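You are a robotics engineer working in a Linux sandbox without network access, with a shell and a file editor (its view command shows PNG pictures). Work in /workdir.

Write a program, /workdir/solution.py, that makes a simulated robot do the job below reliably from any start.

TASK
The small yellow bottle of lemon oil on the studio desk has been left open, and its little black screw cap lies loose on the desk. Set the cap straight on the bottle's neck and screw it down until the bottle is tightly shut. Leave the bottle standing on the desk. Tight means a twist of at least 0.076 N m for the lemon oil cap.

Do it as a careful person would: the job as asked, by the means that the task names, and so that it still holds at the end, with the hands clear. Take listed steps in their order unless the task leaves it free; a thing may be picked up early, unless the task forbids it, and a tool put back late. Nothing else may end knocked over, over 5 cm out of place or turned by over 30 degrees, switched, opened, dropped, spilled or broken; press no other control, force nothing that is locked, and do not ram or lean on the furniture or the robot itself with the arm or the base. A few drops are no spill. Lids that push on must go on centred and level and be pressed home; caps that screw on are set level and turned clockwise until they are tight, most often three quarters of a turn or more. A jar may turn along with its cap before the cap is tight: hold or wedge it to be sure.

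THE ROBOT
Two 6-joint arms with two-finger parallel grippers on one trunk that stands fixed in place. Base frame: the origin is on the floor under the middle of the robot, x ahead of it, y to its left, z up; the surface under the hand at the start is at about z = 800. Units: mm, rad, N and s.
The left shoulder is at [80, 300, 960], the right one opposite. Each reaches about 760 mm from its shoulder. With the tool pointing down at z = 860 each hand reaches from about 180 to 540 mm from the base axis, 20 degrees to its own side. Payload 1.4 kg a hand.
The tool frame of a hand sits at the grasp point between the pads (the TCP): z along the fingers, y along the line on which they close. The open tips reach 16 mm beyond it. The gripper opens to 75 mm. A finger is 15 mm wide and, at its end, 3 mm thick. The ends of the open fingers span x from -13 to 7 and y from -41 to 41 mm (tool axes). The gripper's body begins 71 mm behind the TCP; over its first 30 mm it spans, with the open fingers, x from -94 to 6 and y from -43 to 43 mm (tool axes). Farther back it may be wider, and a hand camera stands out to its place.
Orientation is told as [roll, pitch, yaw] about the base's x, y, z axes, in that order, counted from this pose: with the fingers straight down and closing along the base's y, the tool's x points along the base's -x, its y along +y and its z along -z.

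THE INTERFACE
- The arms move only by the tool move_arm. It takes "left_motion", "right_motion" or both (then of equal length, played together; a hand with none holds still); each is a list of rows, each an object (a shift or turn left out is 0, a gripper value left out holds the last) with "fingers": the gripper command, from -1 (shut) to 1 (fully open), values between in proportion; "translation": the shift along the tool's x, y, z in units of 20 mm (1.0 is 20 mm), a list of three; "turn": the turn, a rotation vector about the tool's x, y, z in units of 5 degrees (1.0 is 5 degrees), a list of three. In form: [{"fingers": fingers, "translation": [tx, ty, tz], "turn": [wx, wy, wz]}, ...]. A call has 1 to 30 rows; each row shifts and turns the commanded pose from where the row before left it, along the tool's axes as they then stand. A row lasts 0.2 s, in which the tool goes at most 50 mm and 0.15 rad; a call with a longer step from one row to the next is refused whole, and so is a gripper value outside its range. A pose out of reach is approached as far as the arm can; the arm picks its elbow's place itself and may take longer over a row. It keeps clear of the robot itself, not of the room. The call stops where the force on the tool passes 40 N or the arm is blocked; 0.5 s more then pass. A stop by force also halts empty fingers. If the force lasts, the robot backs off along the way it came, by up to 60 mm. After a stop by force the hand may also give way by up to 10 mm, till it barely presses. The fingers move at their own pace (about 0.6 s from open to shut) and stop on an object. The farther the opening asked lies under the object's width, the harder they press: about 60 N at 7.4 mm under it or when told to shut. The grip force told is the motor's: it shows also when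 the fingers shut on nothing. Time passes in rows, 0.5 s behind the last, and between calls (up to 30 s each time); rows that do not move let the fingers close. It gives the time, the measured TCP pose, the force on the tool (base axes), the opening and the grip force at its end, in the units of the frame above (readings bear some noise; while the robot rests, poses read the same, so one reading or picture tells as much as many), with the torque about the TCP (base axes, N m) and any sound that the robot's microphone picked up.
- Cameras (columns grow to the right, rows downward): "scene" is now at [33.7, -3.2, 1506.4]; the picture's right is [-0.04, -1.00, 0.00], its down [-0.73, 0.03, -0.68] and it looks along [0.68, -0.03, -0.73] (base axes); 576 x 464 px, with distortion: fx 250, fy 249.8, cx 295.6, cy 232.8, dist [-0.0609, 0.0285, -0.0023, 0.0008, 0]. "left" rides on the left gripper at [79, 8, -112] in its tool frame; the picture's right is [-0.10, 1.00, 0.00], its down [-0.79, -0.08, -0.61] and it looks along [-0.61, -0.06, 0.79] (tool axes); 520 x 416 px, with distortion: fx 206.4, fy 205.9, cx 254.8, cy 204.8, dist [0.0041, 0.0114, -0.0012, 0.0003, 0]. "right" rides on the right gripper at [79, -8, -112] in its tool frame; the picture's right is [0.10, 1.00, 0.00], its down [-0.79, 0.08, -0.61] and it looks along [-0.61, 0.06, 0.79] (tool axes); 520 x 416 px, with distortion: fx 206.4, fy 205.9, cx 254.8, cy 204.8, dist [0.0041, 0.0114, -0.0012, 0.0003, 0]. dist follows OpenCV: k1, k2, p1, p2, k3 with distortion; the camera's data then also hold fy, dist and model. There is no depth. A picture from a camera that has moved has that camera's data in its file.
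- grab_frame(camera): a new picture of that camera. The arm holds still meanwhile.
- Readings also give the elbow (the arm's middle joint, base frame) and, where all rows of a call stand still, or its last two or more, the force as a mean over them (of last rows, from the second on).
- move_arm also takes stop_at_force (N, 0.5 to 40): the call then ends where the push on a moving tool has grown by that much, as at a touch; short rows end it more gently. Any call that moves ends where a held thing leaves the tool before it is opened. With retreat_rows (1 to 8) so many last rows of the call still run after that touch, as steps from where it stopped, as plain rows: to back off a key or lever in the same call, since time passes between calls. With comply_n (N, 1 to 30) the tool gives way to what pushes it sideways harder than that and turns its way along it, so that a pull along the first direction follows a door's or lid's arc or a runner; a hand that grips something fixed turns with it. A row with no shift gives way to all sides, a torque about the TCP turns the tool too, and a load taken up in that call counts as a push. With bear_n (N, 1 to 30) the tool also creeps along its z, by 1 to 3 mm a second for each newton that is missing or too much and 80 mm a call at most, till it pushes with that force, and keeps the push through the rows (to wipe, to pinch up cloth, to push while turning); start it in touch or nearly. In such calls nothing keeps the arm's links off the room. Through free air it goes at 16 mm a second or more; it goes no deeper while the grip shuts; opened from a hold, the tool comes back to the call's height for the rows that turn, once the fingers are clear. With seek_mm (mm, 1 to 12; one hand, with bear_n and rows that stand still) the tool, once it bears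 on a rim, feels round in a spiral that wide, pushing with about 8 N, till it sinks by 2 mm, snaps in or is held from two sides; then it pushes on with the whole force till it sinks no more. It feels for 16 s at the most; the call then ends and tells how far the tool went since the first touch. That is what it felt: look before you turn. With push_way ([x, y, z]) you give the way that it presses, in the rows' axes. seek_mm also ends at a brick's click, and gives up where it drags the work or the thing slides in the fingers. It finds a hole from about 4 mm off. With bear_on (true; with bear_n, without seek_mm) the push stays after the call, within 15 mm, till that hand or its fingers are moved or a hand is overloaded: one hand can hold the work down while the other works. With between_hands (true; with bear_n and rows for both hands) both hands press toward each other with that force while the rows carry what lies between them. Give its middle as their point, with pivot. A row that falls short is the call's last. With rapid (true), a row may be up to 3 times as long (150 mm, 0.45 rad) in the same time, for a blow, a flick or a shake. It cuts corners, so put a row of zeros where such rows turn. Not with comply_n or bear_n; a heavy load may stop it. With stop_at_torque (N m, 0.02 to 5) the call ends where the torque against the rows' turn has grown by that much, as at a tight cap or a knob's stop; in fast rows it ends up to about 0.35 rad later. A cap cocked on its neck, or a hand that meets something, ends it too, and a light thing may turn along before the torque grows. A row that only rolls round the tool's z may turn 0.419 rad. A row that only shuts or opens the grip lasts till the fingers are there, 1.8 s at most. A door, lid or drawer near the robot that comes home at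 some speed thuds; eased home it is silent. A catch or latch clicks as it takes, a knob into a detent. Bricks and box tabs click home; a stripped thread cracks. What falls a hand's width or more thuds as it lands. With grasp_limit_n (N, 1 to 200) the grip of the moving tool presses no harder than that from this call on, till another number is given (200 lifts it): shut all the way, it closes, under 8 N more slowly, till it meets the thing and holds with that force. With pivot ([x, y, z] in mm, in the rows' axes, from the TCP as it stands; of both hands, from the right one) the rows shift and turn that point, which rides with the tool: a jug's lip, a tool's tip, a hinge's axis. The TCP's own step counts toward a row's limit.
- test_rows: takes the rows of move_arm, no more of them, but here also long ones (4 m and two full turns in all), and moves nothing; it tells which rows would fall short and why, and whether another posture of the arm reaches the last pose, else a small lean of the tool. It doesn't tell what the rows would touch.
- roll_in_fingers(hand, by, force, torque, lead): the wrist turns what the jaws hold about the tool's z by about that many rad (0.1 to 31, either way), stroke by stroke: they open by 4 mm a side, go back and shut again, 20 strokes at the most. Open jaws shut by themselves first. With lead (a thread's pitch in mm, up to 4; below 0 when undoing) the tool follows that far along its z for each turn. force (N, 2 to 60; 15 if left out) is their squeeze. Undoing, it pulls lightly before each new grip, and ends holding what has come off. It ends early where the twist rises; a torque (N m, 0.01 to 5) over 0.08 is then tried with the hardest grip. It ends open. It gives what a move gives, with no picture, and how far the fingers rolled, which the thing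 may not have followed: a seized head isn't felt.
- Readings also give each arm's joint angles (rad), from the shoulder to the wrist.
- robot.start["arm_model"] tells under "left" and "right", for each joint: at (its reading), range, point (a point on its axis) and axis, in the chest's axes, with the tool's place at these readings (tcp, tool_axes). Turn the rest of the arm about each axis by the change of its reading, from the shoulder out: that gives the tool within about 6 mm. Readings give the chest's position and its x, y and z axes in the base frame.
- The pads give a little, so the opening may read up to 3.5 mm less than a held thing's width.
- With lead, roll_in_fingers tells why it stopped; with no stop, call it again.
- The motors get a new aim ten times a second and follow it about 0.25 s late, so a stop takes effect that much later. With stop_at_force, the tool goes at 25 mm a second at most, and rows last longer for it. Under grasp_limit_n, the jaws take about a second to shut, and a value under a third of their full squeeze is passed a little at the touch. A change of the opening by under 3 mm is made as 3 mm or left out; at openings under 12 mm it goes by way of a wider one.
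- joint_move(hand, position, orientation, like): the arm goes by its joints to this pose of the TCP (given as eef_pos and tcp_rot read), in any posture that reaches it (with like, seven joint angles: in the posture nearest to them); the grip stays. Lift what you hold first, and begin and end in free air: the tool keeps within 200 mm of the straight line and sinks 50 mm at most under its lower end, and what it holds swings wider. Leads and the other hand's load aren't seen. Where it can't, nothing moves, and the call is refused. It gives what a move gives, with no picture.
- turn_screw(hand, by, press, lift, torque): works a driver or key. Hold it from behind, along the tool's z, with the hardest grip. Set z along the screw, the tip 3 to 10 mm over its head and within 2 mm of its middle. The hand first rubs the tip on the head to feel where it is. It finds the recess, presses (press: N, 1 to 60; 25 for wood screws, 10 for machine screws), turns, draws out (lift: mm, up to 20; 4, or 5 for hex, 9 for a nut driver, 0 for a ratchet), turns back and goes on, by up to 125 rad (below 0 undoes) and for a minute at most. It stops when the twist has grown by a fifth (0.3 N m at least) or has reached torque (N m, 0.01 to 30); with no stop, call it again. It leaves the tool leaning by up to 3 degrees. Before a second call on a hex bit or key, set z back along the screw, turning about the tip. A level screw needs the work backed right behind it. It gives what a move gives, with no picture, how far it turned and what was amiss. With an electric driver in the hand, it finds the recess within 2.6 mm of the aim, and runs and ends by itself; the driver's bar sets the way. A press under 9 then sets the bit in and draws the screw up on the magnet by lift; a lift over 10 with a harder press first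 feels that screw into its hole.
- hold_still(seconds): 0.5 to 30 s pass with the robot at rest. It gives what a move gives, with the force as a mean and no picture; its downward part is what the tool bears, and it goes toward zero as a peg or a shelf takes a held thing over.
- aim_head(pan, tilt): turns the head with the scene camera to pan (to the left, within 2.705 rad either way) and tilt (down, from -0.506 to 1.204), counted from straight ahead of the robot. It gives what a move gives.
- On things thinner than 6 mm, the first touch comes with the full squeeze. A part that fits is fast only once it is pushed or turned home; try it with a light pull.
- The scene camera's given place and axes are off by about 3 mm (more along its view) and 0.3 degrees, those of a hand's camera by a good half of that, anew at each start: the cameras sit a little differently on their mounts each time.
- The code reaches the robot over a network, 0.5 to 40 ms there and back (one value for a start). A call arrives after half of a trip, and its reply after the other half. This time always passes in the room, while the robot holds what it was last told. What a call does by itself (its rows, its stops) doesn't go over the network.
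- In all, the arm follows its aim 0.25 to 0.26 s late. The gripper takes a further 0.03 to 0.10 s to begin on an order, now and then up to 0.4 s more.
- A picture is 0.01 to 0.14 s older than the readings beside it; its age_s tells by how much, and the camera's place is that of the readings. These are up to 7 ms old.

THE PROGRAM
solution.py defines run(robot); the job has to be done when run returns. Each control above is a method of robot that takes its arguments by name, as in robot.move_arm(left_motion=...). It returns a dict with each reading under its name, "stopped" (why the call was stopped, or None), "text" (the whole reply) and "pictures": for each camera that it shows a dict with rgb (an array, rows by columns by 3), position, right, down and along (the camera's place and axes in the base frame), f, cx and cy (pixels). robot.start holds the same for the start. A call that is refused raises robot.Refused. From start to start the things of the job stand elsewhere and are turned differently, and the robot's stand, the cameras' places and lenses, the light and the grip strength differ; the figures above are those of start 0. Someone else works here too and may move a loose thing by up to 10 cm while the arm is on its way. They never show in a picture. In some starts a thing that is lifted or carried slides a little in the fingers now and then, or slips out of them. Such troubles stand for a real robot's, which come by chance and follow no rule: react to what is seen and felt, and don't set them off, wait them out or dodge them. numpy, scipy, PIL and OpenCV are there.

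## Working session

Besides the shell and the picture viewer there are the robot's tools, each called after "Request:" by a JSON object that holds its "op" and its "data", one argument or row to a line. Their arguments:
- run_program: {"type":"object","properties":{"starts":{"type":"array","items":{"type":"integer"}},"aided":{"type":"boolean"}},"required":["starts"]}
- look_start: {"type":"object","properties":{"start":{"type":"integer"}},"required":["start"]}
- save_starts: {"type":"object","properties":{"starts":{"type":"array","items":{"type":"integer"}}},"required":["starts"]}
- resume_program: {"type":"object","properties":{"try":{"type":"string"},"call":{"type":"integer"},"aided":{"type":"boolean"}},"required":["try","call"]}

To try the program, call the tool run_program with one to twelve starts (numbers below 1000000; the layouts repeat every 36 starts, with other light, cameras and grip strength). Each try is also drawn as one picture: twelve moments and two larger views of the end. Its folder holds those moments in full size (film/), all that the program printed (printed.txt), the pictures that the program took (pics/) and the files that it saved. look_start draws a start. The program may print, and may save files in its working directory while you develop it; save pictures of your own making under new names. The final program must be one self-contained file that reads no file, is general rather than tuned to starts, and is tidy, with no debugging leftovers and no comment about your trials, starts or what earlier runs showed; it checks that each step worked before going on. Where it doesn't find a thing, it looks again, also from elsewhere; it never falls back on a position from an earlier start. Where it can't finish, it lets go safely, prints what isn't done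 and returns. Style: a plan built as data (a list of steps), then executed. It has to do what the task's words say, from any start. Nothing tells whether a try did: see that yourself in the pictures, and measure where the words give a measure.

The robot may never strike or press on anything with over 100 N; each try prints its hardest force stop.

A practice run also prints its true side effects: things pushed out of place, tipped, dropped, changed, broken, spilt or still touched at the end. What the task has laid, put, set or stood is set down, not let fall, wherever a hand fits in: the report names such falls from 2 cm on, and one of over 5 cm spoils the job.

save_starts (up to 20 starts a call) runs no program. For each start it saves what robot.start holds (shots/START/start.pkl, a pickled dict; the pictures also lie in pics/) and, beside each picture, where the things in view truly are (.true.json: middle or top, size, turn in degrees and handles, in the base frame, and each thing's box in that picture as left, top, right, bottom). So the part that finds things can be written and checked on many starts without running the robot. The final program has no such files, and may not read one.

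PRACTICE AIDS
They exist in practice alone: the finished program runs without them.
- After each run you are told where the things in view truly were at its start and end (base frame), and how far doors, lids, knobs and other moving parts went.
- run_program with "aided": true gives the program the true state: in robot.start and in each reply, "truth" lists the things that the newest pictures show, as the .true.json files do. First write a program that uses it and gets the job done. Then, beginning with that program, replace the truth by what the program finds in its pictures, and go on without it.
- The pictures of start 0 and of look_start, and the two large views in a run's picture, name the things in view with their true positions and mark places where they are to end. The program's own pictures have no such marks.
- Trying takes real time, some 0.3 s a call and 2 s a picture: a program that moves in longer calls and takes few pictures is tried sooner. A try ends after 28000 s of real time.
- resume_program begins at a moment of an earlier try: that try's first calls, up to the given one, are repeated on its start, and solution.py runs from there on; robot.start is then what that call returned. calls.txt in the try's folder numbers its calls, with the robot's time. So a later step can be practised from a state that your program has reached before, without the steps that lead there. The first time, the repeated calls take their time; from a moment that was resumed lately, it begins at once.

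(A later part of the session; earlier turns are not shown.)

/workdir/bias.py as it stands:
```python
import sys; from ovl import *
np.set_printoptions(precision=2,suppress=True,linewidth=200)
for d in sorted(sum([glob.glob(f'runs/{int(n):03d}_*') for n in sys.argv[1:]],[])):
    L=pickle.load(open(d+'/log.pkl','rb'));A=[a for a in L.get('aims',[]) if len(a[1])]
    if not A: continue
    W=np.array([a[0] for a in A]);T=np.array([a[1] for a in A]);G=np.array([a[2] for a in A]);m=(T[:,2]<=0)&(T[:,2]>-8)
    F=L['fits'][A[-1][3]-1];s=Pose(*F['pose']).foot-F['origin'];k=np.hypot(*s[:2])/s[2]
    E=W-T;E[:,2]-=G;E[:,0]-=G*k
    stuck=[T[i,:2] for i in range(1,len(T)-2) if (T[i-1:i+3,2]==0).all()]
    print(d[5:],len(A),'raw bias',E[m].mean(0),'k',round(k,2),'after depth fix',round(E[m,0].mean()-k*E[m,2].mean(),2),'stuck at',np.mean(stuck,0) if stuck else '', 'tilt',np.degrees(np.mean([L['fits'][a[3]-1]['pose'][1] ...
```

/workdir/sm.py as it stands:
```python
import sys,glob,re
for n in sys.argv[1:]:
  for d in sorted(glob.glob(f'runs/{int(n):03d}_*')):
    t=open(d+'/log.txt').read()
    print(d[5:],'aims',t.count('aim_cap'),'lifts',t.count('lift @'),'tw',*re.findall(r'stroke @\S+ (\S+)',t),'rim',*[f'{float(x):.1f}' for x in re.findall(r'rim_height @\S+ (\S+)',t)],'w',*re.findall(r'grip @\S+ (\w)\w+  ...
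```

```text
truly, at the start (base frame, mm): lemon oil bottle middle [510.0, -173.0, 852.0], turned 146.0 degrees; headphones middle [521.0, 295.0, 842.0], turned -70.0 degrees; headphone lead middle [495.0, 473.0, 808.0]; left control key middle [367.0, 186.0, 678.0], slid to -0.0 (shut 0.0, open 2.0); left alt key middle [367.0, 157.0, 678.0], slid to -0.0 (shut 0.0, open 2.0); x key middle [391.0, 140.0, 678.0], slid to -0.0 (shut 0.0, open 2.0); right arrow key middle [367.0, -141.0, 678.0], slid to -0.0 (shut 0.0, open 2.0); function key middle [367.0, 132.0, 678.0], slid to -0.0 (shut 0.0, open 2.0); microphone boom middle [515.0, -405.0, 1027.0], turned to -0.0 degrees (shut -5.0, open 45.0); c key middle [391.0, 121.0, 678.0], slid to -0.0 (shut 0.0, open 2.0); down arrow key middle [367.0, -122.0, 678.0], slid to -0.0 (shut 0.0, open 2.0); up arrow key middle [387.0, -122.0, 678.0], slid to -0.0 (shut 0.0, open 2.0); v key middle [391.0, 101.0, 678.0], slid to -0.0 (shut 0.0, open 2.0); left arrow key middle [367.0, -102.0, 678.0], slid to -0.0 (shut 0.0, open 2.0); lemon oil cap middle [530.0, 40.0, 811.0], turned -90.0 degrees; b key middle [391.0, 82.0, 678.0], slid to -0.0 (shut 0.0, open 2.0)
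truly, at the end (base frame, mm): lemon oil bottle middle [516.0, -162.0, 852.0], turned 41.0 degrees; headphones middle [521.0, 295.0, 842.0], turned -70.0 degrees; lemon oil cap middle [516.0, -162.0, 897.0], turned -63.0 degrees; microphone boom middle [515.0, -405.0, 1027.0], turned to -0.0 degrees (shut -5.0, open 45.0); left control key middle [367.0, 186.0, 678.0], slid to -0.0 (shut 0.0, open 2.0); right arrow key middle [367.0, -141.0, 678.0], slid to -0.0 (shut 0.0, open 2.0); left shift key middle [391.0, 185.0, 678.0], slid to -0.0 (shut 0.0, open 2.0); left alt key middle [367.0, 157.0, 678.0], slid to -0.0 (shut 0.0, open 2.0); down arrow key middle [367.0, -122.0, 678.0], slid to -0.0 (shut 0.0, open 2.0); z key middle [391.0, 160.0, 678.0], slid to -0.0 (shut 0.0, open 2.0); function key middle [367.0, 132.0, 678.0], slid to -0.0 (shut 0.0, open 2.0); up arrow key middle [387.0, -122.0, 678.0], slid to -0.0 (shut 0.0, open 2.0); x key middle [391.0, 140.0, 678.0], slid to -0.0 (shut 0.0, open 2.0); left arrow key middle [367.0, -102.0, 678.0], slid to -0.0 (shut 0.0, open 2.0); c key middle [391.0, 121.0, 678.0], slid to -0.0 (shut 0.0, open 2.0); v key middle [391.0, 101.0, 678.0], slid to -0.0 (shut 0.0, open 2.0)
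truly, parts that move: left control key slides from 0 (shut) to 2 (open) mm: -0 at the start, -0 to -0 on the way, -0 at the end; left alt key slides from 0 (shut) to 2 (open) mm: -0 at the start, -0 to -0 on the way, -0 at the end; x key slides from 0 (shut) to 2 (open) mm: -0 at the start, -0 to -0 on the way, -0 at the end; right arrow key slides from 0 (shut) to 2 (open) mm: -0 at the start, -0 to -0 on the way, -0 at the end; function key slides from 0 (shut) to 2 (open) mm: -0 at the start, -0 to -0 on the way, -0 at the end; microphone boom turns from -5 (shut) to 45 (open) degrees: -0 at the start, -0 to -0 on the way, -0 at the end; c key slides from 0 (shut) to 2 (open) mm: -0 at the start, -0 to -0 on the way, -0 at the end; down arrow key slides from 0 (shut) to 2 (open) mm: -0 at the start, -0 to -0 on the way, -0 at the end
The bottle is tightly shut and stands on the desk.

start 22: the program ran to its end; ended at 361 s after 436 calls; force stops 6, the hardest at 44 N; side effects: lemon oil was pushed out of place; lemon oil/cap is still touched; picture: runs/032_start22/film.png
truly, at the start (base frame, mm): lemon oil bottle middle [497.0, -28.0, 852.0], turned 12.0 degrees; headphones middle [421.0, 295.0, 842.0], turned -70.0 degrees; headphone lead middle [395.0, 473.0, 808.0]; chorus pedal footswitch middle [596.0, -167.0, 847.0], slid to -0.0 (shut 0.0, open 4.0); gate pedal middle [600.0, -245.0, 820.0], turned -95.0 degrees; microphone boom middle [415.0, -405.0, 1027.0], turned to -0.0 degrees (shut -5.0, open 45.0); left control key middle [267.0, 186.0, 678.0], slid to -0.0 (shut 0.0, open 2.0); gate pedal depth knob middle [633.0, -263.0, 848.0], turned to 108.0 degrees (shut 0.0, open 270.0); gate pedal level knob middle [635.0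, -233.0, 848.0], turned to 108.0 degrees (shut 0.0, open 270.0); chorus pedal middle [630.0, -165.0, 820.0], turned -86.0 degrees; left alt key middle [267.0, 157.0, 678.0], slid to -0.0 (shut 0.0, open 2.0); preamp power switch middle [632.0, -340.0, 911.0], turned to 38.0 degrees (shut 0.0, open 38.0); pick box lid middle [620.0, -85.0, 849.0], turned -78.0 degrees; pick box middle [620.0, -85.0, 823.0], turned -78.0 degrees; lemon oil cap middle [430.0, 40.0, 811.0], turned -90.0 degrees; chorus pedal depth knob middle [665.0, -178.0, 848.0], turned to 108.0 degrees (shut 0.0, open 270.0)
truly, at the end (base frame, mm): lemon oil bottle middle [288.0, 259.0, 907.0], turned -11.0 degrees; lemon oil cap middle [291.0, 259.0, 955.0], turned -65.0 degrees; headphones middle [421.0, 295.0, 842.0], turned -70.0 degrees; microphone boom middle [415.0, -405.0, 1027.0], turned to -0.0 degrees (shut -5.0, open 45.0); headphone lead middle [395.0, 473.0, 808.0]; left control key middle [267.0, 186.0, 678.0], slid to -0.0 (shut 0.0, open 2.0); left alt key middle [267.0, 157.0, 678.0], slid to -0.0 (shut 0.0, open 2.0); gate pedal footswitch middle [566.0, -242.0, 847.0], slid to -0.0 (shut 0.0, open 4.0); right control key middle [267.0, -46.0, 678.0], slid to -0.0 (shut 0.0, open 2.0); chorus pedal footswitch middle [596.0, -167.0, 847.0], slid to -0.0 (shut 0.0, open 4.0); gate pedal middle [600.0, -245.0, 820.0], turned -95.0 degrees; space bar middle [267.0, 60.0, 678.0], slid to -0.0 (shut 0.0, open 2.0); monitor controller mono switch middle [632.0, 305.0, 868.0], turned to -0.0 degrees (shut 0.0, open 38.0); right alt key middle [267.0, -16.0, 678.0], slid to -0.0 (shut 0.0, open 2.0); monitor controller mute switch middle [632.0, 350.0, 868.0], turned to -0.0 degrees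 (shut 0.0, open 38.0); gate pedal depth knob middle [633.0, -263.0, 848.0], turned to 108.0 degrees (shut 0.0, open 270.0)
truly, parts that move: chorus pedal footswitch slides from 0 (shut) to 4 (open) mm: -0 at the start, -0 to -0 on the way, -0 at the end; microphone boom turns from -5 (shut) to 45 (open) degrees: -0 at the start, -0 to -0 on the way, -0 at the end; left control key slides from 0 (shut) to 2 (open) mm: -0 at the start, -0 to -0 on the way, -0 at the end; gate pedal depth knob turns from 0 (shut) to 270 (open) degrees: 108 at the start, 108 to 108 on the way, 108 at the end; gate pedal level knob turns from 0 (shut) to 270 (open) degrees: 108 at the start, 108 to 108 on the way, 108 at the end; left alt key slides from 0 (shut) to 2 (open) mm: -0 at the start, -0 to -0 on the way, -0 at the end; preamp power switch turns from 0 (shut) to 38 (open) degrees: 38 at the start, 38 to 38 on the way, 38 at the end; chorus pedal depth knob turns from 0 (shut) to 270 (open) degrees: 108 at the start, 108 to 108 on the way, 108 at the end
Could not move the bottle out of the way: the bottle is not where it was.
Could not set the cap on the neck: the left arm was stopped: stopped in row 1 (left hand): the force on the tool passed its limit at 40 N (the readings are from after the stop); the commanded pose is now the measured one.
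Could not put the cap down again: the left arm was stopped: stopped in row 4 (left hand): the force on the tool passed its limit at 40 N (the readings are from after the stop); the commanded pose is now the measured one.
Could not look over the desk: the bottle is not to be seen.
Could not put the cap down again: the left arm was stopped: stopped in row 4 (left hand): the force on the tool passed its limit at 43 N (the readings are from after the stop); the commanded pose is now the measured one.
Could not put the cap down again: the left arm was stopped: stopped in row 5 (left hand): the force on the tool passed its limit at 40 N (the readings are from after the stop); the commanded pose is now the measured one.
Could not put the cap down again: the left arm was stopped: stopped in row 3 (left hand): the force on the tool passed its limit at 40 N (the readings are from after the stop); the commanded pose is now the measured one.
Could not put the cap down again: the left arm was stopped: stopped in row 3 (left hand): the force on the tool passed its limit at 44 N (the readings are from after the stop); the commanded pose is now the measured one.
Could not look over the desk: the bottle is not to be seen.
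Not done: the cap is not screwed tight.

start 23: the program ran to its end; ended at 458 s after 589 calls; force stops 0; side effects: none; picture: runs/032_start23/film.png
truly, at the start (base frame, mm): lemon oil bottle middle [445.0, -8.0, 852.0], turned -153.0 degrees; headphones middle [521.0, 345.0, 842.0], turned -70.0 degrees; left control key middle [367.0, 236.0, 678.0], slid to -0.0 (shut 0.0, open 2.0); left alt key middle [367.0, 207.0, 678.0], slid to -0.0 (shut 0.0, open 2.0); function key middle [367.0, 182.0, 678.0], slid to -0.0 (shut 0.0, open 2.0); c key middle [391.0, 171.0, 678.0], slid to -0.0 (shut 0.0, open 2.0); headphone lead middle [495.0, 523.0, 808.0]; microphone boom middle [515.0, -355.0, 1027.0], turned to -0.0 degrees (shut -5.0, open 45.0); lemon oil cap middle [530.0, 90.0, 811.0], turned -90.0 degrees; space bar middle [367.0, 110.0, 678.0], slid to -0.0 (shut 0.0, open 2.0); right arrow key middle [367.0, -91.0, 678.0], slid to -0.0 (shut 0.0, open 2.0); computer mouse middle [440.0, -480.0, 679.0], turned -98.0 degrees; comma key middle [391.0, 73.0, 678.0], slid to -0.0 (shut 0.0, open 2.0); down arrow key middle [367.0, -72.0, 678.0], slid to -0.0 (shut 0.0, open 2.0); computer keyboard middle [409.0, 70.0, 667.0], turned -90.0 degrees; up arrow key middle [387.0, -72.0, 678.0], slid to -0.0 (shut 0.0, open 2.0)
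truly, at the end (base frame, mm): lemon oil bottle middle [451.0, -18.0, 852.0], turned 107.0 degrees; headphones middle [521.0, 345.0, 842.0], turned -70.0 degrees; microphone boom middle [515.0, -355.0, 1027.0], turned to -0.0 degrees (shut -5.0, open 45.0); left control key middle [367.0, 236.0, 678.0], slid to -0.0 (shut 0.0, open 2.0); lemon oil cap middle [451.0, -18.0, 897.0], turned -44.0 degrees; left alt key middle [367.0, 207.0, 678.0], slid to -0.0 (shut 0.0, open 2.0); function key middle [367.0, 182.0, 678.0], slid to -0.0 (shut 0.0, open 2.0); right arrow key middle [367.0, -91.0, 678.0], slid to -0.0 (shut 0.0, open 2.0); space bar middle [367.0, 110.0, 678.0], slid to -0.0 (shut 0.0, open 2.0); down arrow key middle [367.0, -72.0, 678.0], slid to -0.0 (shut 0.0, open 2.0); left arrow key middle [367.0, -52.0, 678.0], slid to -0.0 (shut 0.0, open 2.0); headphone lead middle [495.0, 523.0, 808.0]; computer keyboard middle [409.0, 70.0, 667.0], turned -90.0 degrees; right alt key middle [367.0, 34.0, 678.0], slid to -0.0 (shut 0.0, open 2.0); right shift key middle [391.0, -6.0, 678.0], slid to -0.0 (shut 0.0, open 2.0); right control key middle [367.0, 4.0, 678.0], slid to -0.0 (shut 0.0, open 2.0)
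truly, parts that move: left control key slides from 0 (shut) to 2 (open) mm: -0 at the start, -0 to -0 on the way, -0 at the end; left alt key slides from 0 (shut) to 2 (open) mm: -0 at the start, -0 to -0 on the way, -0 at the end; function key slides from 0 (shut) to 2 (open) mm: -0 at the start, -0 to -0 on the way, -0 at the end; c key slides from 0 (shut) to 2 (open) mm: -0 at the start, -0 to -0 on the way, -0 at the end; microphone boom turns from -5 (shut) to 45 (open) degrees: -0 at the start, -0 to -0 on the way, -0 at the end; space bar slides from 0 (shut) to 2 (open) mm: -0 at the start, -0 to -0 on the way, -0 at the end; right arrow key slides from 0 (shut) to 2 (open) mm: -0 at the start, -0 to -0 on the way, -0 at the end; comma key slides from 0 (shut) to 2 (open) mm: -0 at the start, -0 to -0 on the way, -0 at the end
The bottle is tightly shut and stands on the desk.

start 24: the program ran to its end; ended at 412 s after 487 calls; force stops 0; side effects: none; picture: runs/032_start24/film.png
truly, at the start (base frame, mm): lemon oil bottle middle [562.0, 17.0, 852.0], turned 98.0 degrees; headphones middle [471.0, 345.0, 842.0], turned -70.0 degrees; left control key middle [317.0, 236.0, 678.0], slid to -0.0 (shut 0.0, open 2.0); microphone boom middle [465.0, -355.0, 1027.0], turned to -0.0 degrees (shut -5.0, open 45.0); left alt key middle [317.0, 207.0, 678.0], slid to -0.0 (shut 0.0, open 2.0); function key middle [317.0, 182.0, 678.0], slid to -0.0 (shut 0.0, open 2.0); headphone lead middle [445.0, 523.0, 808.0]; space bar middle [317.0, 110.0, 678.0], slid to -0.0 (shut 0.0, open 2.0); lemon oil cap middle [480.0, 90.0, 811.0], turned -90.0 degrees; right arrow key middle [317.0, -91.0, 678.0], slid to -0.0 (shut 0.0, open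 2.0); down arrow key middle [317.0, -72.0, 678.0], slid to -0.0 (shut 0.0, open 2.0); left arrow key middle [317.0, -52.0, 678.0], slid to -0.0 (shut 0.0, open 2.0); computer keyboard middle [359.0, 70.0, 667.0], turned -90.0 degrees; right alt key middle [317.0, 34.0, 678.0], slid to -0.0 (shut 0.0, open 2.0); right control key middle [317.0, 4.0, 678.0], slid to -0.0 (shut 0.0, open 2.0); gate pedal middle [650.0, -195.0, 820.0], turned -95.0 degrees
truly, at the end (base frame, mm): lemon oil bottle middle [561.0, 12.0, 852.0], turned 4.0 degrees; headphones middle [471.0, 345.0, 842.0], turned -70.0 degrees; microphone boom middle [465.0, -355.0, 1027.0], turned to -0.0 degrees (shut -5.0, open 45.0); left control key middle [317.0, 236.0, 678.0], slid to -0.0 (shut 0.0, open 2.0); left alt key middle [317.0, 207.0, 678.0], slid to -0.0 (shut 0.0, open 2.0); function key middle [317.0, 182.0, 678.0], slid to -0.0 (shut 0.0, open 2.0); right arrow key middle [317.0, -91.0, 678.0], slid to -0.0 (shut 0.0, open 2.0); space bar middle [317.0, 110.0, 678.0], slid to -0.0 (shut 0.0, open 2.0); down arrow key middle [317.0, -72.0, 678.0], slid to -0.0 (shut 0.0, open 2.0); left arrow key middle [317.0, -52.0, 678.0], slid to -0.0 (shut 0.0, open 2.0); headphone lead middle [445.0, 523.0, 808.0]; computer keyboard middle [359.0, 70.0, 667.0], turned -90.0 degrees; right alt key middle [317.0, 34.0, 678.0], slid to -0.0 (shut 0.0, open 2.0); lemon oil cap middle [561.0, 12.0, 897.0], turned -49.0 degrees; right control key middle [317.0, 4.0, 678.0], slid to -0.0 (shut 0.0, open 2.0); microphone arm middle [345.0, -629.0, 965.0], turned to -20.0 degrees (shut -20.0, open 80.0)
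truly, parts that move: left control key slides from 0 (shut) to 2 (open) mm: -0 at the start, -0 to -0 on the way, -0 at the end; microphone boom turns from -5 (shut) to 45 (open) degrees: -0 at the start, -0 to -0 on the way, -0 at the end; left alt key slides from 0 (shut) to 2 (open) mm: -0 at the start, -0 to -0 on the way, -0 at the end; function key slides from 0 (shut) to 2 (open) mm: -0 at the start, -0 to -0 on the way, -0 at the end; space bar slides from 0 (shut) to 2 (open) mm: -0 at the start, -0 to -0 on the way, -0 at the end; right arrow key slides from 0 (shut) to 2 (open) mm: -0 at the start, -0 to -0 on the way, -0 at the end; down arrow key slides from 0 (shut) to 2 (open) mm: -0 at the start, -0 to -0 on the way, -0 at the end; left arrow key slides from 0 (shut) to 2 (open) mm: -0 at the start, -0 to -0 on the way, -0 at the end
Could not move the bottle out of the way: the bottle is not in the fingers.
The bottle is tightly shut and stands on the desk.

start 25: the program ran to its end; ended at 424 s after 498 calls; force stops 0; side effects: none; picture: runs/032_start25/film.png
truly, at the start (base frame, mm): lemon oil bottle middle [525.0, 20.0, 852.0], turned -8.0 degrees; headphones middle [421.0, 295.0, 842.0], turned -70.0 degrees; headphone lead middle [395.0, 473.0, 808.0]; chorus pedal footswitch middle [596.0, -167.0, 847.0], slid to -0.0 (shut 0.0, open 4.0); gate pedal middle [600.0, -245.0, 820.0], turned -95.0 degrees; microphone boom middle [415.0, -405.0, 1027.0], turned to -0.0 degrees (shut -5.0, open 45.0); left control key middle [267.0, 186.0, 678.0], slid to -0.0 (shut 0.0, open 2.0); left alt key middle [267.0, 157.0, 678.0], slid to -0.0 (shut 0.0, open 2.0); chorus pedal middle [630.0, -165.0, 820.0], turned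 -86.0 degrees; pick box lid middle [620.0, -85.0, 849.0], turned -78.0 degrees; lemon oil cap middle [430.0, 40.0, 811.0], turned -90.0 degrees; preamp power switch middle [632.0, -340.0, 911.0], turned to 38.0 degrees (shut 0.0, open 38.0); pick box middle [620.0, -85.0, 823.0], turned -78.0 degrees; chorus pedal depth knob middle [665.0, -178.0, 848.0], turned to 108.0 degrees (shut 0.0, open 270.0); chorus pedal level knob middle [663.0, -148.0, 848.0], turned to 108.0 degrees (shut 0.0, open 270.0); right control key middle [267.0, -46.0, 678.0], slid to -0.0 (shut 0.0, open 2.0)
truly, at the end (base frame, mm): lemon oil bottle middle [529.0, 27.0, 852.0], turned -117.0 degrees; headphones middle [421.0, 295.0, 842.0], turned -70.0 degrees; microphone boom middle [415.0, -405.0, 1027.0], turned to -0.0 degrees (shut -5.0, open 45.0); headphone lead middle [395.0, 473.0, 808.0]; left control key middle [267.0, 186.0, 678.0], slid to -0.0 (shut 0.0, open 2.0); down arrow key middle [267.0, -122.0, 678.0], slid to -0.0 (shut 0.0, open 2.0); left alt key middle [267.0, 157.0, 678.0], slid to -0.0 (shut 0.0, open 2.0); function key middle [267.0, 132.0, 678.0], slid to -0.0 (shut 0.0, open 2.0); right control key middle [267.0, -46.0, 678.0], slid to -0.0 (shut 0.0, open 2.0); lemon oil cap middle [529.0, 27.0, 897.0], turned -54.0 degrees; space bar middle [267.0, 60.0, 678.0], slid to -0.0 (shut 0.0, open 2.0); gate pedal middle [600.0, -245.0, 820.0], turned -95.0 degrees; right alt key middle [267.0, -16.0, 678.0], slid to -0.0 (shut 0.0, open 2.0); monitor controller mono switch middle [632.0, 305.0, 868.0], turned to -0.0 degrees (shut 0.0, open 38.0); monitor controller mute switch middle [632.0, 350.0, 868.0], turned to -0.0 degrees (shut 0.0, open 38.0); computer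 keyboard middle [309.0, 20.0, 667.0], turned -90.0 degrees
truly, parts that move: chorus pedal footswitch slides from 0 (shut) to 4 (open) mm: -0 at the start, -0 to -0 on the way, -0 at the end; microphone boom turns from -5 (shut) to 45 (open) degrees: -0 at the start, -0 to -0 on the way, -0 at the end; left control key slides from 0 (shut) to 2 (open) mm: -0 at the start, -0 to -0 on the way, -0 at the end; left alt key slides from 0 (shut) to 2 (open) mm: -0 at the start, -0 to -0 on the way, -0 at the end; preamp power switch turns from 0 (shut) to 38 (open) degrees: 38 at the start, 38 to 38 on the way, 38 at the end; chorus pedal depth knob turns from 0 (shut) to 270 (open) degrees: 108 at the start, 108 to 108 on the way, 108 at the end; chorus pedal level knob turns from 0 (shut) to 270 (open) degrees: 108 at the start, 108 to 108 on the way, 108 at the end; right control key slides from 0 (shut) to 2 (open) mm: -0 at the start, -0 to -0 on the way, -0 at the end
The bottle is tightly shut and stands on the desk.

start 26: the program ran to its end; ended at 434 s after 502 calls; force stops 0; side effects: none; picture: runs/032_start26/film.png
truly, at the start (base frame, mm): lemon oil bottle middle [500.0, -15.0, 852.0], turned 175.0 degrees; headphones middle [421.0, 295.0, 842.0], turned -70.0 degrees; headphone lead middle [395.0, 473.0, 808.0]; chorus pedal footswitch middle [596.0, -167.0, 847.0], slid to -0.0 (shut 0.0, open 4.0); gate pedal middle [600.0, -245.0, 820.0], turned -95.0 degrees; microphone boom middle [415.0, -405.0, 1027.0], turned to -0.0 degrees (shut -5.0, open 45.0); left control key middle [267.0, 186.0, 678.0], slid to -0.0 (shut 0.0, open 2.0); chorus pedal middle [630.0, -165.0, 820.0], turned -86.0 degrees; left alt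 key middle [267.0, 157.0, 678.0], slid to -0.0 (shut 0.0, open 2.0); pick box lid middle [620.0, -85.0, 849.0], turned -78.0 degrees; pick box middle [620.0, -85.0, 823.0], turned -78.0 degrees; lemon oil cap middle [430.0, 40.0, 811.0], turned -90.0 degrees; chorus pedal depth knob middle [665.0, -178.0, 848.0], turned to 108.0 degrees (shut 0.0, open 270.0); chorus pedal level knob middle [663.0, -148.0, 848.0], turned to 108.0 degrees (shut 0.0, open 270.0); preamp phantom switch middle [632.0, -385.0, 902.0], turned to -0.0 degrees (shut 0.0, open 38.0); right control key middle [267.0, -46.0, 678.0], slid to -0.0 (shut 0.0, open 2.0)
truly, at the end (base frame, mm): lemon oil bottle middle [493.0, -20.0, 852.0], turned 69.0 degrees; headphones middle [421.0, 295.0, 842.0], turned -70.0 degrees; microphone boom middle [415.0, -405.0, 1027.0], turned to -0.0 degrees (shut -5.0, open 45.0); headphone lead middle [395.0, 473.0, 808.0]; left control key middle [267.0, 186.0, 678.0], slid to -0.0 (shut 0.0, open 2.0); left alt key middle [267.0, 157.0, 678.0], slid to -0.0 (shut 0.0, open 2.0); lemon oil cap middle [493.0, -20.0, 897.0], turned -52.0 degrees; right control key middle [267.0, -46.0, 678.0], slid to -0.0 (shut 0.0, open 2.0); space bar middle [267.0, 60.0, 678.0], slid to -0.0 (shut 0.0, open 2.0); gate pedal middle [600.0, -245.0, 820.0], turned -95.0 degrees; monitor controller mono switch middle [632.0, 305.0, 868.0], turned to -0.0 degrees (shut 0.0, open 38.0); right alt key middle [267.0, -16.0, 678.0], slid to -0.0 (shut 0.0, open 2.0); monitor controller mute switch middle [632.0, 350.0, 868.0], turned to -0.0 degrees (shut 0.0, open 38.0); computer keyboard middle [309.0, 20.0, 667.0], turned -90.0 degrees; chorus pedal middle [630.0, -165.0, 820.0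], turned -86.0 degrees; mint tin middle [680.0, 220.0, 995.0], turned -80.0 degrees
truly, parts that move: chorus pedal footswitch slides from 0 (shut) to 4 (open) mm: -0 at the start, -0 to -0 on the way, -0 at the end; microphone boom turns from -5 (shut) to 45 (open) degrees: -0 at the start, -0 to -0 on the way, -0 at the end; left control key slides from 0 (shut) to 2 (open) mm: -0 at the start, -0 to -0 on the way, -0 at the end; left alt key slides from 0 (shut) to 2 (open) mm: -0 at the start, -0 to -0 on the way, -0 at the end; chorus pedal depth knob turns from 0 (shut) to 270 (open) degrees: 108 at the start, 108 to 108 on the way, 108 at the end; chorus pedal level knob turns from 0 (shut) to 270 (open) degrees: 108 at the start, 108 to 108 on the way, 108 at the end; preamp phantom switch turns from 0 (shut) to 38 (open) degrees: -0 at the start, -0 to -0 on the way, -0 at the end; right control key slides from 0 (shut) to 2 (open) mm: -0 at the start, -0 to -0 on the way, -0 at the end
The bottle is tightly shut and stands on the desk.
```

```bash
cd /workdir; python sm.py 32; python bias.py 32
```

```text
032_start14 aims 25 lifts 3 tw 0.000 0.000 0.000 0.106 0.181 rim 88.2 87.0 86.2 85.2 84.5 84.6 84.6 w r43.2 r43.2 ! 0
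032_start15 aims 14 lifts 3 tw 0.000 0.009 0.020 0.104 0.126 rim 88.7 87.5 86.5 85.8 85.3 85.4 85.4 w r43.5 r42.6 ! 0
032_start16 aims 17 lifts 3 tw 0.000 0.009 0.027 0.096 0.189 rim 90.0 88.7 87.8 87.0 86.5 86.2 86.3 w r43.5 r43.2 ! 0
032_start17 aims 30 lifts 3 tw 0.000 0.004 0.027 0.120 0.208 rim 89.2 88.2 87.1 86.5 85.7 86.0 85.9 w r41.8 r41.8 ! 0
032_start19 aims 18 lifts 3 tw 0.000 0.000 0.003 0.089 0.162 rim 89.5 88.3 87.4 86.8 85.8 86.1 85.5 w r43.1 r43.1 ! 0
032_start20 aims 15 lifts 3 tw 0.000 0.007 0.019 0.152 0.239 rim 88.9 87.6 87.0 86.6 85.5 86.0 85.4 w r43.0 r43.0 ! 0
032_start22 aims 64 lifts 3 tw rim w r42.2 ! 64
032_start23 aims 48 lifts 4 tw 0.000 0.000 0.000 0.134 0.186 rim 89.8 88.4 87.5 87.0 86.4 86.5 86.4 w r41.3 r41.6 ! 0
032_start24 aims 15 lifts 3 tw 0.000 0.000 0.011 0.141 0.216 rim 89.6 88.8 87.8 87.1 86.8 86.4 86.9 w r40.9 r41.2 ! 1
032_start25 aims 23 lifts 3 tw 0.000 0.011 0.020 0.113 0.193 rim 89.9 88.6 87.9 87.2 86.6 86.6 86.6 w r42.9 r43.2 ! 0
032_start26 aims 14 lifts 3 tw 0.000 0.007 0.022 0.106 0.222 rim 89.8 88.6 87.3 87.1 86.4 86.3 86.5 w r42.3 r41.4 ! 0
032_start37 aims 35 lifts 4 tw 0.000 0.000 0.000 0.112 0.172 rim 90.2 89.3 88.5 87.7 87.0 86.9 86.7 w r43.0 r43.2 ! 0
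032_start14 25 raw bias [-1.36  0.57  1.26] k -0.58 after depth fix -0.64 stuck at  tilt [ 0.6 -0.5]
032_start15 14 raw bias [-0.14 -0.18  0.81] k -0.57 after depth fix 0.33 stuck at  tilt [ 1.  -0.6]
032_start16 17 raw bias [ 1.23 -0.2  -1.63] k -0.57 after depth fix 0.3 stuck at  tilt [ 0.6 -0.4]
032_start17 30 raw bias [ 0.54  0.43 -0.74] k -0.59 after depth fix 0.1 stuck at  tilt [ 0.5 -0.7]
032_start19 18 raw bias [ 1.23 -0.34 -1.02] k -0.57 after depth fix 0.65 stuck at  tilt [ 1.  -1.3]
032_start20 15 raw bias [ 0.94  0.63 -0.07] k -0.56 after depth fix 0.9 stuck at  tilt [ 1.6 -0. ]
032_start22 64 raw bias [ 0.63  1.51 -2.47] k -0.59 after depth fix -0.83 stuck at [-2.43  0.21] tilt [-1.   3.8]
032_start23 48 raw bias [ 1.23  0.25 -2.25] k -0.55 after depth fix -0.02 stuck at [-0.72  0.01] tilt [ 0.3 -0.4]
032_start24 15 raw bias [ 0.61  0.23 -1.51] k -0.59 after depth fix -0.29 stuck at  tilt [-0.1 -0.4]
032_start25 23 raw bias [ 0.65 -0.2  -1.54] k -0.59 after depth fix -0.26 stuck at  tilt [ 0.1 -1.2]
032_start26 14 raw bias [ 0.39  0.64 -0.9 ] k -0.57 after depth fix -0.12 stuck at  tilt [ 0.2 -0.5]
032_start37 35 raw bias [ 1.02  0.01 -1.77] k -0.58 after depth fix -0.01 stuck at [-0.84  0.54] tilt [ 0.7 -0.1]
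```

```bash
cd /workdir && wc -l src/*.py && cat src/b_arm.py
```

```text
  266 src/a_vision.py
  192 src/b_arm.py
  423 src/c_job.py
   67 src/z_dev.py
  948 total


# -------------------------------------------------------------------- arms

class Trouble(Exception):
    """A step did not have the effect that it should have."""


DOWNWARD = np.diag([-1.0, 1.0, -1.0])
FULL_OPENING = 75
TOUCH = 10  # a push that is more than the joints' friction
JOINT_STIFFNESS = np.array([80, 80, 80, 80, 10, 10, 10])  # N m per rad


def facing(yaw, lean=0, roll=0):
    """Tool axes: fingers down, leaning out toward yaw; unrolled, the camera is on the other side."""
    return Rotation.from_euler('zyz', [roll, -lean, yaw], degrees=True).as_matrix() @ DOWNWARD


def row(offset, turn):
    return {'translation': list(offset / 20), 'turn': list(np.degrees(turn) / 5)}


class Arm:
    """One soft arm. It is steered from its readings, levelled by what its camera sees."""

    def __init__(self, robot, side):
        self.robot, self.side, self.reading = robot, side, robot.start
        self.model = robot.start['arm_model'][side]
        self.base = np.append(np.add(self.model['point'][0], robot.start['chest position'])[:2], DESK)
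        self.levelling = np.eye(3)
        self.holding = None

    def read(self, name):
        return np.array(self.reading[f'{self.side}_{name}'], float)

    @property
    def position(self):
        return self.read('eef_pos')

    @property
    def read_axes(self):
        return Rotation.from_euler('xyz', self.read('tcp_rot')).as_matrix() @ DOWNWARD

    @property
    def axes(self):
        return self.levelling @ self.read_axes

    def reach(self, points):
        return level_distance(points, self.base)

    def bearing(self, point):
        x, y, _ = point - self.base
        return np.degrees(np.arctan2(y, x))

    def ahead(self, yaw, reach, height):
        return self.base + reach * heading(yaw) + height * UP

    def play(self, rows, **options):
        try:
            self.reading = self.robot.move_arm(**{f'{self.side}_motion': rows}, **options)
        except self.robot.Refused as refusal:
            raise Trouble(f'the {self.side} arm refused a move: {refusal}')
        if self.holding and not self.holds(self.holding):
            lost, self.holding = self.holding, None
            raise Trouble(f'the {lost.name} is not in the fingers')
        if self.reading['stopped']:
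            raise Trouble(f'the {self.side} arm was stopped: {self.reading["stopped"]}')

    def holds(self, shape):
        return 0.8 < self.read('gripper_width') / (2 * shape.radius) < 1.13

    def shift(self, offset, turn=np.zeros(3), pace=20, **options):
        """Shift the commanded pose in the base frame, and turn it about the tool's axes."""
        count = int(max(np.linalg.norm(offset) / pace, np.linalg.norm(turn) / 0.1)) + 1
        axes, rows = self.read_axes, []
        for _ in range(count):
            rows.append(row(offset @ axes / count, turn / count))
            axes = axes @ Rotation.from_rotvec(turn / count).as_matrix()
        for first in range(0, count, 30):
            self.play(rows[first:first + 30], **options)

    def turn_to(self, axes):
        return Rotation.from_matrix(self.axes.T @ axes).as_rotvec()

    def move(self, position, axes, pace=20):
        for _ in range(6):
            self.shift(position - self.position, self.turn_to(axes), pace)
            if np.linalg.norm(position - self.position) < 30 and np.linalg.norm(self.turn_to(axes)) < 0.2:
                return
        raise Trouble(f'the {self.side} arm fell short of its way')

    def settle(self, position, axes, within=1.5, pace=20):
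        """Move, then take out what friction and sag have left."""
        self.move(position, axes, pace)
        added = np.zeros(3)
        for allowed in [within] * 9 + [2 * within] * 6:
            miss = position - self.position
            if np.linalg.norm(miss) < allowed or np.linalg.norm(added) > 25:
                break
            self.shift(miss * [0.6, 0.6, 1], 0.6 * self.turn_to(axes))
            added += miss * [0.6, 0.6, 1]
        if np.linalg.norm(position - self.position) > within + 5:
            raise Trouble(f'the {self.side} arm does not get to its place')

    def creep(self, rise, place, axes):
        """One small step up or down, along the vertical through this place."""
        self.shift((place - self.position) * [0.5, 0.5, 0] + rise * UP, self.turn_to(axes) / 2)

    def lift(self, height):
        place, axes = self.position, self.axes
        for _ in range(int(height / 4) + 12):
            self.creep(4, place, axes)
            if self.position[2] > place[2] + height:
                return
        raise Trouble(f'the {self.side} hand does not rise')

    def lower(self, place):
        """Go down toward the place till the tool is borne, and take the load off again."""
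        axes, heights = self.axes, []
        while self.position[2] > place[2] - 20:
            heights.append(self.position[2])
            patience = 4 if heights[-1] < place[2] + 4 else 9
            stalled = len(heights) > patience and heights[-1 - patience] - heights[-1] < 1.5
            if stalled or self.read('ft_force')[2] > TOUCH:
                return self.bear(0, self.position, axes)
            self.creep(-4, place, axes)
        raise Trouble(f'the {self.side} hand meets nothing on its way down')

    def chain(self, angles):
        """The tool's place (m) and axes at these joint angles, and how each joint moves and turns it."""
        turn, offset, joints = np.eye(3), np.zeros(3), []
        for point, axis, change in zip(self.model['point'], self.model['axis'], angles - self.model['at']):
            point, axis = turn @ point + offset, turn @ axis
            joints.append((point, axis))
            step = Rotation.from_rotvec(axis * change).as_matrix()
            turn, offset = step @ turn, point + step @ (offset - point)
        tcp = turn @ self.model['tcp'] + offset
        motions = np.array([[*np.cross(axis, tcp - point) / 1000, *axis] for point, axis in joints])
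        return tcp / 1000, turn @ np.transpose(self.model['tool_axes']), motions

    def command_for(self, angles, load):
        """The pose to command for the soft joints to stay at these angles while they press down."""
        return self.chain(angles - load * self.chain(angles)[2][:, 2] / JOINT_STIFFNESS)[:2]

    def press(self, force, place, axes):
        """Go half the way toward these axes, the vertical through this place, and this downward push."""
        angles, load = self.read('joint angles'), self.read('ft_force')[2]
        way = np.append((place - self.position) * [1e-3, 1e-3, 0], self.read_axes @ self.turn_to(axes))
        change = np.linalg.lstsq(self.chain(angles)[2].T, way / 2, rcond=1e-2)[0]
        start, frame = self.command_for(angles, load)
        end, end_frame = self.command_for(angles + change, load + np.clip((force - load) / 2, -4, 4))
        turn = Rotation.from_matrix(frame.T @ end_frame).as_rotvec()
        self.play([row(1000 * (end - start) @ frame, turn)])

    def bear(self, force, place, axes):
        """Bring the downward push to this force, with the tool kept to this place and these axes."""
        for _ in range(14):
            self.press(force, place, axes)
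            if abs(self.read('ft_force')[2] - force) < 1.5:
                break

    def open(self, width=FULL_OPENING):
        self.holding = None
        self.play([{'fingers': 2 * width / FULL_OPENING - 1}])

    def grip(self, shape, force):
        self.play([{'fingers': -1}, {}, {}], grasp_limit_n=force)
        if not self.holds(shape):
            raise Trouble(f'the fingers missed the {shape.name}')
        self.holding = shape

    def look(self):
        self.play([{}])
        picture = self.robot.grab_frame(camera=self.side)['pictures'][self.side]
        view = View(picture, self.levelling, self.position)
        half = self.read('gripper_width') / 2
        fingers = [[(x, side * (half + y), z) for x, y, z in FINGER] for side in (-1, 1)]
        view.hidden = view.mask([self.position + np.array(corners) @ self.axes.T
                                 for corners in fingers + [PALM]], 3)
        return view

    def level_by(self, bottle):
        """The standing bottle shows the true vertical. Gives its pose after the correction."""
        back = tipped(bottle.axis).T
        self.levelling = back @ self.levelling
        return Pose(self.position + back @ (bottle.foot - self.position), UP)


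FINGER = [(5, 0, 14), (-5, 0, 14), (5, 3, 14), (-5, 3, 14), (6, 0, -70), (6, 26, -45), (6, 26, -70),
          (-60, 0, -30), (-85, 0, -45), (-85, 26, -45), (-85, 0, -70)]
PALM = [(x, y, z) for x in (-94, 8) for y in (-50, 50) for z in (-68, -100)]
```

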